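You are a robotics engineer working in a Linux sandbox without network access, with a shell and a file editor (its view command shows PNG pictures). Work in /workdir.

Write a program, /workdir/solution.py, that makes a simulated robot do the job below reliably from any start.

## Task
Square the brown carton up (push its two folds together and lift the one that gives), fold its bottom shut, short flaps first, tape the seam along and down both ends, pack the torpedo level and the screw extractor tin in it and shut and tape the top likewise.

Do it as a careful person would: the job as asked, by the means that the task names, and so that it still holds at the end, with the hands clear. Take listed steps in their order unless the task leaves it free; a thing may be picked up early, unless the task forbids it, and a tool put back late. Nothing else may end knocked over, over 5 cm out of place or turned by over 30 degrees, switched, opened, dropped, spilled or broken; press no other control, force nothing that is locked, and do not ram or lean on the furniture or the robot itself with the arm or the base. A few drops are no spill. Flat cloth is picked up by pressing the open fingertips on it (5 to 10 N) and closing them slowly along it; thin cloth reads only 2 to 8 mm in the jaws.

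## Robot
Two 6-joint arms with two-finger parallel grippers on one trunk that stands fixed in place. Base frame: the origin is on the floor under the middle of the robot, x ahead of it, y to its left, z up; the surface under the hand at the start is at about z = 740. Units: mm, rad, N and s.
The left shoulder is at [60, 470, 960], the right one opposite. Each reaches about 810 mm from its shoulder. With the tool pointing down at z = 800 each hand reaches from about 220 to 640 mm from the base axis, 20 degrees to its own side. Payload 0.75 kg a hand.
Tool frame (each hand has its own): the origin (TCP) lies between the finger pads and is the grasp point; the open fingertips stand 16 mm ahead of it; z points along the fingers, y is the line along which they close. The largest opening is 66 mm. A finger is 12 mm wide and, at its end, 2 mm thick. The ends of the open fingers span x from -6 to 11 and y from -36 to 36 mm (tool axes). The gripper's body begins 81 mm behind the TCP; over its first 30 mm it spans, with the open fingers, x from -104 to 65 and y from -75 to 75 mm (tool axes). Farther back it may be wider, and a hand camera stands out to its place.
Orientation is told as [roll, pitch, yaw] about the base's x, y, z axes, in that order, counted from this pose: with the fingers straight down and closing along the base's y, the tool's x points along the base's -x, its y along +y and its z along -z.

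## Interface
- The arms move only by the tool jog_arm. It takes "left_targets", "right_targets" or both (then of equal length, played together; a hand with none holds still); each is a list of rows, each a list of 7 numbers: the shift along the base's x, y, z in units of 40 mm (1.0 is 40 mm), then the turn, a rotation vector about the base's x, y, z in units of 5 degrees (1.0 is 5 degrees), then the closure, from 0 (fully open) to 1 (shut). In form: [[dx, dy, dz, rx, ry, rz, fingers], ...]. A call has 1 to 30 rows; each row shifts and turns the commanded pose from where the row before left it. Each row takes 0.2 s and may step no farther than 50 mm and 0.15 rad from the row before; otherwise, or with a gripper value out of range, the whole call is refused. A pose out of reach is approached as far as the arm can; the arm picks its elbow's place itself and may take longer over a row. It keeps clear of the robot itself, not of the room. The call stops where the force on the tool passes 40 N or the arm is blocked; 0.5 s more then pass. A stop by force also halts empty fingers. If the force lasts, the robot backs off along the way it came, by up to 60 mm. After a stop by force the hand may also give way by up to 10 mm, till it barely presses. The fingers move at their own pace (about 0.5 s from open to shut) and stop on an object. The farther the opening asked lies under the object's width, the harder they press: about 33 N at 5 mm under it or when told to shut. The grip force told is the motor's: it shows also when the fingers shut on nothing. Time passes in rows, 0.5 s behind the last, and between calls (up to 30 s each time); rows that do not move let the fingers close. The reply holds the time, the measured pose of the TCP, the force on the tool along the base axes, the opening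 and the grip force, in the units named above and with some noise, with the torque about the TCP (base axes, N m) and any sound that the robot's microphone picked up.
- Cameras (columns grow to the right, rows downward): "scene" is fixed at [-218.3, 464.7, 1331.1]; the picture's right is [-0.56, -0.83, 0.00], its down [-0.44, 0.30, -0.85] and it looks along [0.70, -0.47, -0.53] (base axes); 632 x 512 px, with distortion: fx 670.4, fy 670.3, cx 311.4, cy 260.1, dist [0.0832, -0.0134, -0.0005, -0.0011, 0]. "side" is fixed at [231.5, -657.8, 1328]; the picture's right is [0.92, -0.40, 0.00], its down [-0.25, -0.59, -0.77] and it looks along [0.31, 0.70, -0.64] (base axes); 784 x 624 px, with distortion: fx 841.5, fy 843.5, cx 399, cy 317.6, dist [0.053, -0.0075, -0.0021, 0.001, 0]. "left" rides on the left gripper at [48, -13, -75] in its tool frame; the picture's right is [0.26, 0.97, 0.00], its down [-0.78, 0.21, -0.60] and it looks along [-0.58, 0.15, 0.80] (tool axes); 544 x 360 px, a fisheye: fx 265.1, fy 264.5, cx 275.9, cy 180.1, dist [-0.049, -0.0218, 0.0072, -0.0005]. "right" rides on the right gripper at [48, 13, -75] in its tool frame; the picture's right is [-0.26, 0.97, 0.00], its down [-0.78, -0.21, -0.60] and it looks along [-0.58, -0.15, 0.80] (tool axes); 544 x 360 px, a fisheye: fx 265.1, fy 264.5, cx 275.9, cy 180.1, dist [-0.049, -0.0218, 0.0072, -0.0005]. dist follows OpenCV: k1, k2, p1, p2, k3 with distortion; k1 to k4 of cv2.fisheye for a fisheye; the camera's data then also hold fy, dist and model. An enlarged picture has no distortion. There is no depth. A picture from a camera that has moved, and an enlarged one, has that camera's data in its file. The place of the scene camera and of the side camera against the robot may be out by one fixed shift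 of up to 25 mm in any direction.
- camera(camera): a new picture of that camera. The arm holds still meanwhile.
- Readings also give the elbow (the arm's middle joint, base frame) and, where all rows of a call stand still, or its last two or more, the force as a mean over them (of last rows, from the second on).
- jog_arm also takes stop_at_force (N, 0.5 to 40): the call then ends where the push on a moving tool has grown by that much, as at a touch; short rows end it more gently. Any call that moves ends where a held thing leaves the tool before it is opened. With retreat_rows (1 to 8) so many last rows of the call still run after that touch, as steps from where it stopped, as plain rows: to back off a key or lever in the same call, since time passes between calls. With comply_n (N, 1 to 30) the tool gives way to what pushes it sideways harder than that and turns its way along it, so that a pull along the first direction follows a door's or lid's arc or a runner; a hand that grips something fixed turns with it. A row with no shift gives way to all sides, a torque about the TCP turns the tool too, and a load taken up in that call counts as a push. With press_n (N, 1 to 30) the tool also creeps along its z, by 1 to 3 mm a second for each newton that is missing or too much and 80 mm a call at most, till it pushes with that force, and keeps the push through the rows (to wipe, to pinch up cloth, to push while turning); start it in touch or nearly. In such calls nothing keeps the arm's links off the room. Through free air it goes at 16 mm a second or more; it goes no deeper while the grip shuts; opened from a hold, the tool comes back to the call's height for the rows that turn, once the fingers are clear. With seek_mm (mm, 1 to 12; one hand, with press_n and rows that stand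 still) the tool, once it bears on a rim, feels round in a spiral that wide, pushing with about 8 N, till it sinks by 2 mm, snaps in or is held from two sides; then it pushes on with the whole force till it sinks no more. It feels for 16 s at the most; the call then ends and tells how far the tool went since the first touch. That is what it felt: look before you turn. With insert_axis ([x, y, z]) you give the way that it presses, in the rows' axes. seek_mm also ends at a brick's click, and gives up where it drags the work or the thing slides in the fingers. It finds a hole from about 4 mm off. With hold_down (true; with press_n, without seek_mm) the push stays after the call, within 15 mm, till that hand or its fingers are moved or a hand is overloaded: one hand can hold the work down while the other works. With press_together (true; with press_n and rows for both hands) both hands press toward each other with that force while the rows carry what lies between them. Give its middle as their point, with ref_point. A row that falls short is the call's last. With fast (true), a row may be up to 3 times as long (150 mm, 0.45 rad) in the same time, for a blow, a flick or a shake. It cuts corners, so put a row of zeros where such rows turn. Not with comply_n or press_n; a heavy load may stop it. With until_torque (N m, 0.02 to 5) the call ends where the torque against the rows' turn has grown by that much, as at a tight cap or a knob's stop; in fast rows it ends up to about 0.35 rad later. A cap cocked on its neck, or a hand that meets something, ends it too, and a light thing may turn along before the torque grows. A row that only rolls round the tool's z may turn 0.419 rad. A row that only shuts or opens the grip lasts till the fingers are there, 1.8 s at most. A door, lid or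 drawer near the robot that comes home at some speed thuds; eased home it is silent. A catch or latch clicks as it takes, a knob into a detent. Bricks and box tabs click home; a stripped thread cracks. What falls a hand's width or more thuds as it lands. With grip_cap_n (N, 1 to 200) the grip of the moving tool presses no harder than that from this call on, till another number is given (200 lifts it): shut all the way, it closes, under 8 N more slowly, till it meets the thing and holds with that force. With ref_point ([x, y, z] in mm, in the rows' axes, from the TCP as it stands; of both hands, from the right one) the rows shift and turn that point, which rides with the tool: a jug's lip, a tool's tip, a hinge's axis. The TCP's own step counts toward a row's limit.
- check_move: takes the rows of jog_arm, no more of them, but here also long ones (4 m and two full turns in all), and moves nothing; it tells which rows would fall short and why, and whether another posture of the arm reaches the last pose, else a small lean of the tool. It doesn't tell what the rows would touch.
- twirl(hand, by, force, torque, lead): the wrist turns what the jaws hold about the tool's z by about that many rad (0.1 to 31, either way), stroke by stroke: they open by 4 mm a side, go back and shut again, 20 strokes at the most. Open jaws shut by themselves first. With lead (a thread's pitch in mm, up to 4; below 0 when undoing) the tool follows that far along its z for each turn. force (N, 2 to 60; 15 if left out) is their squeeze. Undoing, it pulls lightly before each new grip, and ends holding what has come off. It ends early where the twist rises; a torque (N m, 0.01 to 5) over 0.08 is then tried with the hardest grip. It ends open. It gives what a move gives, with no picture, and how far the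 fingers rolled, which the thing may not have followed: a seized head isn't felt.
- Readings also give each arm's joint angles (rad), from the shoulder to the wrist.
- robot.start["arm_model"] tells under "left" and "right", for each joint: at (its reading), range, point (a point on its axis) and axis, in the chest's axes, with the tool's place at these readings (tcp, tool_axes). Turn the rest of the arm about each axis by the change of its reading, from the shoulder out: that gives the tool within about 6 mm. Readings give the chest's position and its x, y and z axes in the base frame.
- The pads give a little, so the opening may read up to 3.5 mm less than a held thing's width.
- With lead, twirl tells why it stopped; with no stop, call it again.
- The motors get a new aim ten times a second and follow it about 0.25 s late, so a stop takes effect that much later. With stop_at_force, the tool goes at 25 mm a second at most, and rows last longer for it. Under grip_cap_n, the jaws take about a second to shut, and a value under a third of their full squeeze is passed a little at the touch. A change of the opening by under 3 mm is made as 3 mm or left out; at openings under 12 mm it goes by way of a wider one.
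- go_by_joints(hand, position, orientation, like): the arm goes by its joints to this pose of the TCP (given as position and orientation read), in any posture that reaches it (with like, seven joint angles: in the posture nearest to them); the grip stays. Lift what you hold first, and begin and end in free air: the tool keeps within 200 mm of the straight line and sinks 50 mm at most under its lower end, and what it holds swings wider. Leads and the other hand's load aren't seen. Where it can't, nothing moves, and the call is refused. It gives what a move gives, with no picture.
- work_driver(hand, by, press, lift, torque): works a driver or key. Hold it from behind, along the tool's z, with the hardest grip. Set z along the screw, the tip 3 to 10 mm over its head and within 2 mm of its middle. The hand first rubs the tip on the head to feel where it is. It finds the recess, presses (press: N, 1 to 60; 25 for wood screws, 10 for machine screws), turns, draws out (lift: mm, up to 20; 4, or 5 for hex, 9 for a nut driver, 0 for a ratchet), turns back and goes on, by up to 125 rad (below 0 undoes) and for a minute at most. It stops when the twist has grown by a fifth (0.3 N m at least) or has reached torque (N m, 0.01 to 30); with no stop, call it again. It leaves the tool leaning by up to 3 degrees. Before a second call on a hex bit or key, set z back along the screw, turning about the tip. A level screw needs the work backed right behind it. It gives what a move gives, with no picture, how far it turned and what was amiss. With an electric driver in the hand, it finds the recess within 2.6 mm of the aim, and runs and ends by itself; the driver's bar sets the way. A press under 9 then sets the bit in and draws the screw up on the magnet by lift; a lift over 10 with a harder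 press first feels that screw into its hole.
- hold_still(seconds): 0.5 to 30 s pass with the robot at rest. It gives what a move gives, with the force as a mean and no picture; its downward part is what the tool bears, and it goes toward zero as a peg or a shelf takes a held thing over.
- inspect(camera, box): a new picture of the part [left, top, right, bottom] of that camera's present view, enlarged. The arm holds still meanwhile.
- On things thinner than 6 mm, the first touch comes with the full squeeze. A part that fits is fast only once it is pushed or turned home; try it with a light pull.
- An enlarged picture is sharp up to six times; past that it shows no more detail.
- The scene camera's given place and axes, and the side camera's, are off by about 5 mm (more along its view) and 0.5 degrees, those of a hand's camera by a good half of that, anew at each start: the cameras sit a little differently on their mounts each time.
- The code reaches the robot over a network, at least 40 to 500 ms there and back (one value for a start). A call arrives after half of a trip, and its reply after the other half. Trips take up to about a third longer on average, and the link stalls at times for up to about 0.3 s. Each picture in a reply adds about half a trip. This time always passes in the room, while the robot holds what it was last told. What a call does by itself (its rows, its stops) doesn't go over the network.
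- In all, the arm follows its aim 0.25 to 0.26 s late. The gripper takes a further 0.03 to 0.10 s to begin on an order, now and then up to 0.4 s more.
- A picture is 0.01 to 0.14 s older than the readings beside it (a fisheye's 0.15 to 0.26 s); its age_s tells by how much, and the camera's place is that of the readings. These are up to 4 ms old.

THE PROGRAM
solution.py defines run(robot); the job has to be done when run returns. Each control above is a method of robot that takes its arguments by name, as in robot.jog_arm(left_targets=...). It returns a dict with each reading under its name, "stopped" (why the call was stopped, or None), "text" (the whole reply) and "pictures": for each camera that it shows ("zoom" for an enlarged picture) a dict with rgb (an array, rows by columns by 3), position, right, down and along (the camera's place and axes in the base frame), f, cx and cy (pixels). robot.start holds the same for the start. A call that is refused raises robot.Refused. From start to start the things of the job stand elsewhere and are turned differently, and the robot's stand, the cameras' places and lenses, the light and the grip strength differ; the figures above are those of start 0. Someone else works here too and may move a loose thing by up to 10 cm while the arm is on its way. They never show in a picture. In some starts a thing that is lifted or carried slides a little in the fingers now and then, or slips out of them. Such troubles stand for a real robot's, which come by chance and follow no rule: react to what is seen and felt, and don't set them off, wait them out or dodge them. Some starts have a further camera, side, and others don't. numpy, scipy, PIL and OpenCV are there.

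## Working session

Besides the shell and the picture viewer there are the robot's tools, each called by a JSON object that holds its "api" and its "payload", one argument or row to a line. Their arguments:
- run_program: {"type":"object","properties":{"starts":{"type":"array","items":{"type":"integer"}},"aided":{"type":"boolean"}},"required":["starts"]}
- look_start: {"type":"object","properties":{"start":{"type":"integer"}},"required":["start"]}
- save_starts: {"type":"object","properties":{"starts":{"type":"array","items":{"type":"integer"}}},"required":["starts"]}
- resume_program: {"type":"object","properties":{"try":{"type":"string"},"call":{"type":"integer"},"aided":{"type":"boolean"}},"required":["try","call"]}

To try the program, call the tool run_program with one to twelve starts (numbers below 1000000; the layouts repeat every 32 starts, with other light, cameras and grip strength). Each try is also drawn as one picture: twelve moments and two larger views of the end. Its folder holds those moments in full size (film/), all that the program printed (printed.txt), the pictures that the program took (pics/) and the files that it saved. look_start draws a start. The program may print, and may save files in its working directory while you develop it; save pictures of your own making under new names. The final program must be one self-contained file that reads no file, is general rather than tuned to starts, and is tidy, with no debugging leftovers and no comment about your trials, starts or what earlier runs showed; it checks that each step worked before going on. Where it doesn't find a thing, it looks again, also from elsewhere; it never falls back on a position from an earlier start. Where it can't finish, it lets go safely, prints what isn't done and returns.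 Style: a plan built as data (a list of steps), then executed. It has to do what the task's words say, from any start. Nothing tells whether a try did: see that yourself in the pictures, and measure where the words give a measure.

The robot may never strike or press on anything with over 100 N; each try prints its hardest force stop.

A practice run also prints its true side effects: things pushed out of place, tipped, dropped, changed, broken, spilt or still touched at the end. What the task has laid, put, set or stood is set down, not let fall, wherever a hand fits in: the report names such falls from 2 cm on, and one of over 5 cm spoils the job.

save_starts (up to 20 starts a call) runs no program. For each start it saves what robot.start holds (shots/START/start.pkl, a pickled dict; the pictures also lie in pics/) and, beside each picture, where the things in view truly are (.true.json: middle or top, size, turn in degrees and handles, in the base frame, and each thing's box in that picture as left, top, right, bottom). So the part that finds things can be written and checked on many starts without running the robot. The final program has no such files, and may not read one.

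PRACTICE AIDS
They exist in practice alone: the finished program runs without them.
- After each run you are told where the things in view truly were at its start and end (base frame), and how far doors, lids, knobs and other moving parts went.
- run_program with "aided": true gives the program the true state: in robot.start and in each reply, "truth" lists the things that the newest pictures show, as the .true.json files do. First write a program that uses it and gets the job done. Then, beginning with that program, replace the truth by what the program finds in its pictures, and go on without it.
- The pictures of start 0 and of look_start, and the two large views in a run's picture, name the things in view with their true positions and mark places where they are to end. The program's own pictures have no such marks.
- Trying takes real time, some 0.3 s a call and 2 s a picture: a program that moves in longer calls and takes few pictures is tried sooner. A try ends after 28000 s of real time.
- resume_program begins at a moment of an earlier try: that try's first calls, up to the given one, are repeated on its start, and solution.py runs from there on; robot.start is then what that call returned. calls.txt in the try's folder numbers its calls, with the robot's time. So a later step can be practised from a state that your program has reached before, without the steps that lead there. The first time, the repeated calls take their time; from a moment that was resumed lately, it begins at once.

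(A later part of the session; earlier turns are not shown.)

```bash
cd /workdir; cat src/a_arms.py; cat src/f_plan.py
```

```text
"""Erects the brown carton, packs the torpedo level and the screw extractor tin in it and tapes it shut.

The job is the list PLAN at the end of this file. Everything is found with the two hand cameras.
"""
from collections import Counter, namedtuple
from contextlib import suppress
from copy import copy
from itertools import product

import cv2
import numpy as np
from scipy.ndimage import map_coordinates
from scipy.spatial.transform import Rotation

# ---------------------------------------------------------------- geometry
# Poses are 4 x 4 matrices; lengths are in mm and angles in degrees unless noted.


def at(x=0.0, y=0.0, z=0.0):
    pose = np.eye(4)
    pose[:3, 3] = x, y, z
    return pose


def turn(rotvec):
    pose = np.eye(4)
    pose[:3, :3] = cv2.Rodrigues(np.asarray(rotvec, float))[0]
    return pose


def rx(angle):
    return turn([np.radians(angle), 0, 0])


def ry(angle):
    return turn([0, np.radians(angle), 0])


def rz(angle):
    return turn([0, 0, np.radians(angle)])


def inv(pose):
    return np.linalg.inv(pose)


def place(pose):
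    return pose[:3, 3]


def heading(pose):
    return np.degrees(np.arctan2(pose[1, 0], pose[0, 0]))


def carry(pose, points):
    return np.asarray(points, float) @ pose[:3, :3].T + pose[:3, 3]


def between(a, b):
    """Shift and rotation vector (rad), in base axes, that lead from pose a to pose b."""
    return place(b) - place(a), Rotation.from_matrix(b[:3, :3] @ a[:3, :3].T).as_rotvec()


def blend(a, b, part):
    shift, rotvec = between(a, b)
    pose = turn(rotvec * part) @ a
    pose[:3, 3] = place(a) + shift * part
    return pose


def sind(angle):
    return np.sin(np.radians(angle))


def cosd(angle):
    return np.cos(np.radians(angle))


def norm(vector):
    return float(np.linalg.norm(vector))


def wrap(angle, period=360.0):
    return (angle + period / 2) % period - period / 2


# ---------------------------------------------------------------- arms

HANDS = ("left", "right")
SIDE = {"left": 1, "right": -1}
TABLE = 740.0
DOWN = np.diag([-1.0, 1.0, -1.0, 1.0])
TIPS = at(z=-16)  # pose of the fingertips -> pose of the TCP
UPPER_ARM, ELBOW_OFFSET, FOREARM, WRIST = np.hypot(300, 60), np.arctan2(60, 300), 300.0, 199.7
REACH = 590.0  # shoulder to wrist
LIMITS = np.array([[-3.05, 3.05], [-1.81, 1.22], [0.04, 3.10], [-3.05, 3.05], [-1.83, 2.19], [-3.05, 3.05]])
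FRICTION = np.array([0.003, 0.014, 0.0083, 0, 0, 0])  # rad by which each joint trails its aim
STIFFNESS = np.array([150e3, 160e3, 230e3, 120e3, 120e3, 120e3])  # N mm / rad
ENOUGH_FORCE = 27.0  # N in the readings, friction included; the robot stops at 40
RAISED = np.radians([0, -4, 82])  # the first three joints of an arm that has room to turn its wrist
HOME = {hand: at(380, SIDE[hand] * 330, 1040) @ DOWN for hand in HANDS}


def shoulder(hand):
    return np.array([60.0, 470.0 * SIDE[hand], 960.0])


def stretch(hand, pose):
    return norm(carry(pose, [0, 0, -WRIST]) - shoulder(hand))


def joints_for(hand, pose, bend=1):
    """The six joint angles (rad) for a TCP pose; the sign of `bend` tells which way the wrist is bent."""
    wrist = carry(pose, [0, 0, -WRIST]) - shoulder(hand)
    span = np.clip(norm(wrist), 20.0, UPPER_ARM + FOREARM - 0.5)
    swing = np.arctan2(wrist[1], wrist[0])
    lift = (np.pi / 2 - np.arctan2(wrist[2], np.hypot(*wrist[:2]))
            - np.arccos((UPPER_ARM ** 2 + span ** 2 - FOREARM ** 2) / (2 * UPPER_ARM * span)))
    elbow = np.pi - np.arccos((UPPER_ARM ** 2 + FOREARM ** 2 - span ** 2) / (2 * UPPER_ARM * FOREARM))
    m = (turn([0, np.pi / 2 - lift - elbow, 0]) @ turn([0, 0, -swing]) @ pose @ ry(-90))[:3, :3]
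    roll, pitch, spin = np.arctan2(m[1, 0], -m[2, 0]), np.arccos(np.clip(m[0, 0], -1, 1)), np.arctan2(m[0, 1], m[0, 2])
    sign, half = -SIDE[hand], np.pi * (bend < 0)
    return np.array([sign * swing, lift - ELBOW_OFFSET, elbow + ELBOW_OFFSET,
                     wrap(sign * roll + half, 2 * np.pi), pitch * np.cos(half), wrap(sign * spin + half, 2 * np.pi)])


def links(hand, q):
    """Elbow, wrist and TCP pose for six joint angles."""
    sign = -SIDE[hand]
    base = at(*shoulder(hand)) @ turn([0, 0, sign * q[0]])
    elbow = base @ turn([0, q[1] + ELBOW_OFFSET, 0]) @ at(z=UPPER_ARM)
    wrist = elbow @ turn([0, q[2] - ELBOW_OFFSET - np.pi / 2, 0]) @ at(x=FOREARM)
    tool = wrist @ turn([sign * q[3], 0, 0]) @ turn([0, q[4], 0]) @ turn([sign * q[5], 0, 0]) @ ry(90) @ at(z=WRIST)
    return place(elbow), place(wrist), tool


def give(hand, q, force, point):
    """How far the joints' aims have to lie ahead for a point of the hand to push with this force."""
    if not np.any(force):
        return np.zeros(6)
    before = carry(links(hand, q)[2], point)
    return np.array([(carry(links(hand, q + nudge)[2], point) - before) @ force / 1e-4 for nudge in np.eye(6) * 1e-4]) / STIFFNESS


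def slack(q):
    return float(np.minimum(q - LIMITS[:, 0], LIMITS[:, 1] - q).min())


def comfortable(hand, pose):
    q = joints_for(hand, pose)
    return stretch(hand, pose) < REACH - 4 and slack(q) > 0.15 and q[4] > 0.25


def closure(width):
    return 1 - min(width, 66) / 66


def downward(force):
    return np.array([0.0, 0.0, -force])


class Trouble(Exception):
    """Something did not work."""


def require(condition, trouble):
    if not condition:
        raise Trouble(trouble)


class Arms:
    """Moves the hands along paths and makes up for the friction and the give of the soft joints."""

    def __init__(self, robot):
        self.robot = robot
        self.reply = robot.start
        self.heard = Counter()
        self.errors = {hand: np.zeros(12) for hand in HANDS}  # of the six joints' readings and of the camera's mount
        self.aim = {hand: self.pose(hand) for hand in HANDS}
        self.lead = {hand: np.zeros(6) for hand in HANDS}  # of the joints' aims, against friction
        self.push = {hand: np.zeros(3) for hand in HANDS}
        self.point = {hand: np.zeros(3) for hand in HANDS}  # that pushes, in the tool's axes
        self.grip = {hand: 0.0 for hand in HANDS}

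    def joints(self, hand):
        return np.delete(self.reply[hand + "_joint angles"], 2)

    def pose(self, hand):
        pose = turn(Rotation.from_euler("xyz", self.reply[hand + "_orientation"]).as_rotvec()) @ DOWN
        pose[:3, 3] = self.reply[hand + "_position"]
        q = self.joints(hand)
        return links(hand, q + np.radians(self.errors[hand][:6]))[2] @ inv(links(hand, q)[2]) @ pose

    def width(self, hand):
        return self.reply[hand + "_width"]

    def rows(self, hand, beats):
        """The rows of jog_arm for a list of (pose, closure, force)."""
        bend, zero = self.joints(hand)[4], np.radians(self.errors[hand][:6])

        def command(q):
            return links(hand, q + self.lead[hand] + give(hand, q, self.push[hand], self.point[hand]))[2]

        q = joints_for(hand, self.aim[hand], bend) - zero
        sent, rows = command(q), []
        for pose, self.grip[hand], self.push[hand] in beats:
            beyond = max(0.0, stretch(hand, pose) - REACH)
            self.aim[hand] = at(*(shoulder(hand) - carry(pose, [0, 0, -WRIST])) * beyond / (beyond + REACH)) @ pose
            before, q = q, joints_for(hand, self.aim[hand], bend) - zero
            self.lead[hand] = np.clip(self.lead[hand] + 5 * (q - before), -FRICTION, FRICTION)
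            target = command(q)
            shift, rotvec = between(sent, target)
            part = min(1.0, 49 / max(norm(shift), 1e-6), 0.147 / max(norm(rotvec), 1e-6))
            sent = blend(sent, target, part)
            rows.append([round(float(v), 5) for v in (*shift * part / 40, *np.degrees(rotvec * part) / 5, self.grip[hand])])
        return rows

    def jog(self, beats):
        try:
            self.reply = self.robot.jog_arm(**{hand + "_targets": self.rows(hand, part) for hand, part in beats.items()})
            stopped = self.reply["stopped"]
            self.heard.update(self.reply["text"].partition("heard: ")[2].split("\n")[0].split(", "))
        except self.robot.Refused as refusal:
            stopped = f"a move was refused ({refusal})"
        for hand in beats:
            if stopped or f"{hand} hand out of reach" in self.reply["text"]:
                self.aim[hand], self.lead[hand], self.push[hand] = self.pose(hand), np.zeros(6), np.zeros(3)
        require(not stopped, stopped)

    def move(self, paths, step=25.0, grip=None, push=None, touch=False, rest=0):
        """Play equally long lists of poses, one list a hand, with `step` mm a row at most and `rest` still rows.

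        `grip` and `push` give, by hand, the closure and the force to end with. With `touch` the hands end against
        something and keep their aims; in free air the next move starts from where they have got to."""
        paths = {hand: [self.aim[hand], *(path if isinstance(path, list) else [path])] for hand, path in paths.items()}
        spans = [[between(a, b) for a, b in zip(path, path[1:])] for path in paths.values()]
        counts = [int(np.ceil(max(max(norm(shift) / step, norm(rotvec) / min(0.115, step / 150), 0.1) for shift, rotvec in legs)))
                  for legs in zip(*spans)]
        total, beats = sum(counts), {}
        for hand, path in paths.items():
            poses = [blend(a, b, (k + 1) / count) for a, b, count in zip(path, path[1:], counts) for k in range(count)]
            more_grip = (grip or {}).get(hand, self.grip[hand]) - self.grip[hand]
            more_push = (push or {}).get(hand, np.zeros(3)) - self.push[hand]
            beats[hand] = [(pose, self.grip[hand] + more_grip * min(1, k / total), self.push[hand] + more_push * min(1, k / min(4, total + rest)))
                           for k, pose in enumerate(poses + path[-1:] * rest, 1)]
        for first in range(0, total + rest, 30):
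            self.jog({hand: part[first:first + 30] for hand, part in beats.items()})
        for hand in paths:
            if not touch and not self.push[hand].any():
                self.aim[hand] = self.pose(hand)

    def press(self, forces):
        """Push where the hands are, with as much of these forces as the robot's limit allows. Returns that part."""
        for part in np.linspace(0.5, 1, 4):
            self.move({hand: self.aim[hand] for hand in forces}, push={hand: part * force for hand, force in forces.items()}, rest=2)
            if max(norm(self.reply[hand + "_force"]) for hand in forces) > ENOUGH_FORCE:
                break
        return part

    def fingers(self, hand, width, touch=False):
        self.move({hand: self.aim[hand]}, grip={hand: closure(width)}, touch=touch, rest=2)

    def settle(self, targets, within=2.5):
        """Creep the hands onto their targets in free air."""
        for _ in range(2):
            off = {hand: pose for hand, pose in targets.items() if norm(place(self.pose(hand)) - place(pose)) > within}
            if off:
                self.move(off, step=10)

    def swing(self, targets, grip=None):
        """Go to the targets with the joints turning evenly."""
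        ends = {hand: [joints_for(hand, pose, self.joints(hand)[4]) for pose in (self.aim[hand], target)] for hand, target in targets.items()}
        for count in range(1, 200):
            paths = {hand: [links(hand, q)[2] for q in np.linspace(*pair, count + 1)] for hand, pair in ends.items()}
            legs = [between(a, b) for path in paths.values() for a, b in zip(path, path[1:])]
            if all(norm(shift) < 38 and norm(rotvec) < 0.11 for shift, rotvec in legs):
                break
        self.move({hand: path[1:] for hand, path in paths.items()}, step=40, grip=grip, rest=1)

    def travel(self, hand, target, grip=None, high=False):
        """Swing to the target, by way of the raised arm if told so or if the wrist has far to turn."""
        wrists = [joints_for(hand, pose, self.joints(hand)[4])[3:] for pose in (self.aim[hand], target)]
        if high or abs(wrists[0][0] - wrists[1][0]) > 1:
            for wrist in wrists:
                self.swing({hand: links(hand, np.r_[RAISED, wrist])[2]})
        self.swing({hand: target}, grip)

    def view(self, hand):
        view = View(self.robot.camera(camera=hand)["pictures"][hand], hand, self.joints(hand))
        view.pose = view.corrected(self.errors[hand])
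        return view

    def views(self):
        return [self.view(hand) for hand in HANDS]


# ---------------------------------------------------------------- the plan


def let_go(job):
    """Set down what the hands hold and bring them clear, whatever stops them on the way."""
    job.point, job.sure = {hand: np.zeros(3) for hand in HANDS}, False
    for hand in HANDS:
        if job.load[hand] and not job.holds(hand):
            name = job.load[hand].thing.name
            pose, form = job.things[name]
            job.things[name] = Sighting(at(*(place(job.pose(hand)) - place(job.load[hand].taken_at))[:2]) @ pose, form)
            job.load[hand] = None
    with suppress(Trouble):
        job.move({hand: at(z=15) @ job.pose(hand) @ at(z=-30) for hand in HANDS}, step=10,
                 grip={hand: 0 for hand in HANDS if not job.load[hand]})
    for hand in HANDS:
        with suppress(Trouble):
            job.rise(hand, max(1020, job.aim[hand][2, 3] + 110 * job.holds(hand)))
    for hand in HANDS:
        with suppress(Trouble):
            put_back(job, hand)
        with suppress(Trouble):
            job.travel(hand, HOME[hand])


def hands_clear(job):
    return not any(job.load.values()) and all(job.pose(hand)[2, 3] > 1000 for hand in HANDS)


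# do(job, *arguments) acts and worked(job, *arguments) checks; after a failure the job goes on `back` steps earlier.
Step = namedtuple("Step", "what do worked arguments back", defaults=((), 0))


def shut_and_tape(end, height):
    return [
        Step(f"fold the {end}'s short flaps", short_flaps, short_flaps_down),
        Step(f"turn the carton to tape its {end}", swivel, stands_at, (TAPING[height],)),
        Step(f"fold the {end}'s long flaps", long_flaps, long_flaps_down),
        Step(f"take the tape gun for the {end}", fetch_gun, holds_gun, back=2),
        Step(f"tape the {end}", tape, tape_cut, back=3),
        Step(f"lay the tape gun down after the {end}", lay_gun_down, gun_lies, (GUN_STAND,)),
        Step(f"look the {end}'s tape over", look_down_ends, taped, back=5),
    ]


PLAN = [
    Step("find the things", survey, all_found),
    Step("slide the tape gun to its stand", shift_gun, gun_lies, (GUN_STAND,)),
    Step("put the tin aside", park, parked, (TIN,)),
    Step("put the level aside", park, parked, (LEVEL,)),
    Step("slide the flat carton into reach", slide_flat, lies_ready),
    Step("square the carton up", square, is_square, back=1),
    Step("stand the carton bottom up", stand, stands),
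    *shut_and_tape("bottom", ON_FLAPS),
    Step("turn the carton back", swivel, stands_at, (PACKING,)),
    Step("turn the carton over", turn_over, stands_open),
    Step("pack the tin", pack, packed, (TIN, -1)),
    Step("pack the level", pack, packed, (LEVEL, 1)),
    *shut_and_tape("top", ON_BOTTOM),
    Step("put the tape gun back in its place", shift_gun, gun_lies, (None,)),
    Step("bring the hands clear", let_go, hands_clear),
]
TRIES = 4  # for each step


def execute(job, index=0):
    failures = Counter()
    while index < len(PLAN):
        step = PLAN[index]
        try:
            step.do(job, *step.arguments)
            require(step.worked(job, *step.arguments), "the check shows that it has not worked")
            index += 1
        except Trouble as trouble:
            print(f"Trouble in the step '{step.what}': {trouble}")
            let_go(job)
            failures[index] += 1
            if failures[index] == TRIES:
                print("Not done:", "; ".join(step.what for step in PLAN[index:]))
                return
            index -= step.back
    print("The carton is packed and taped shut.")


def run(robot):
    execute(Job(robot))
```

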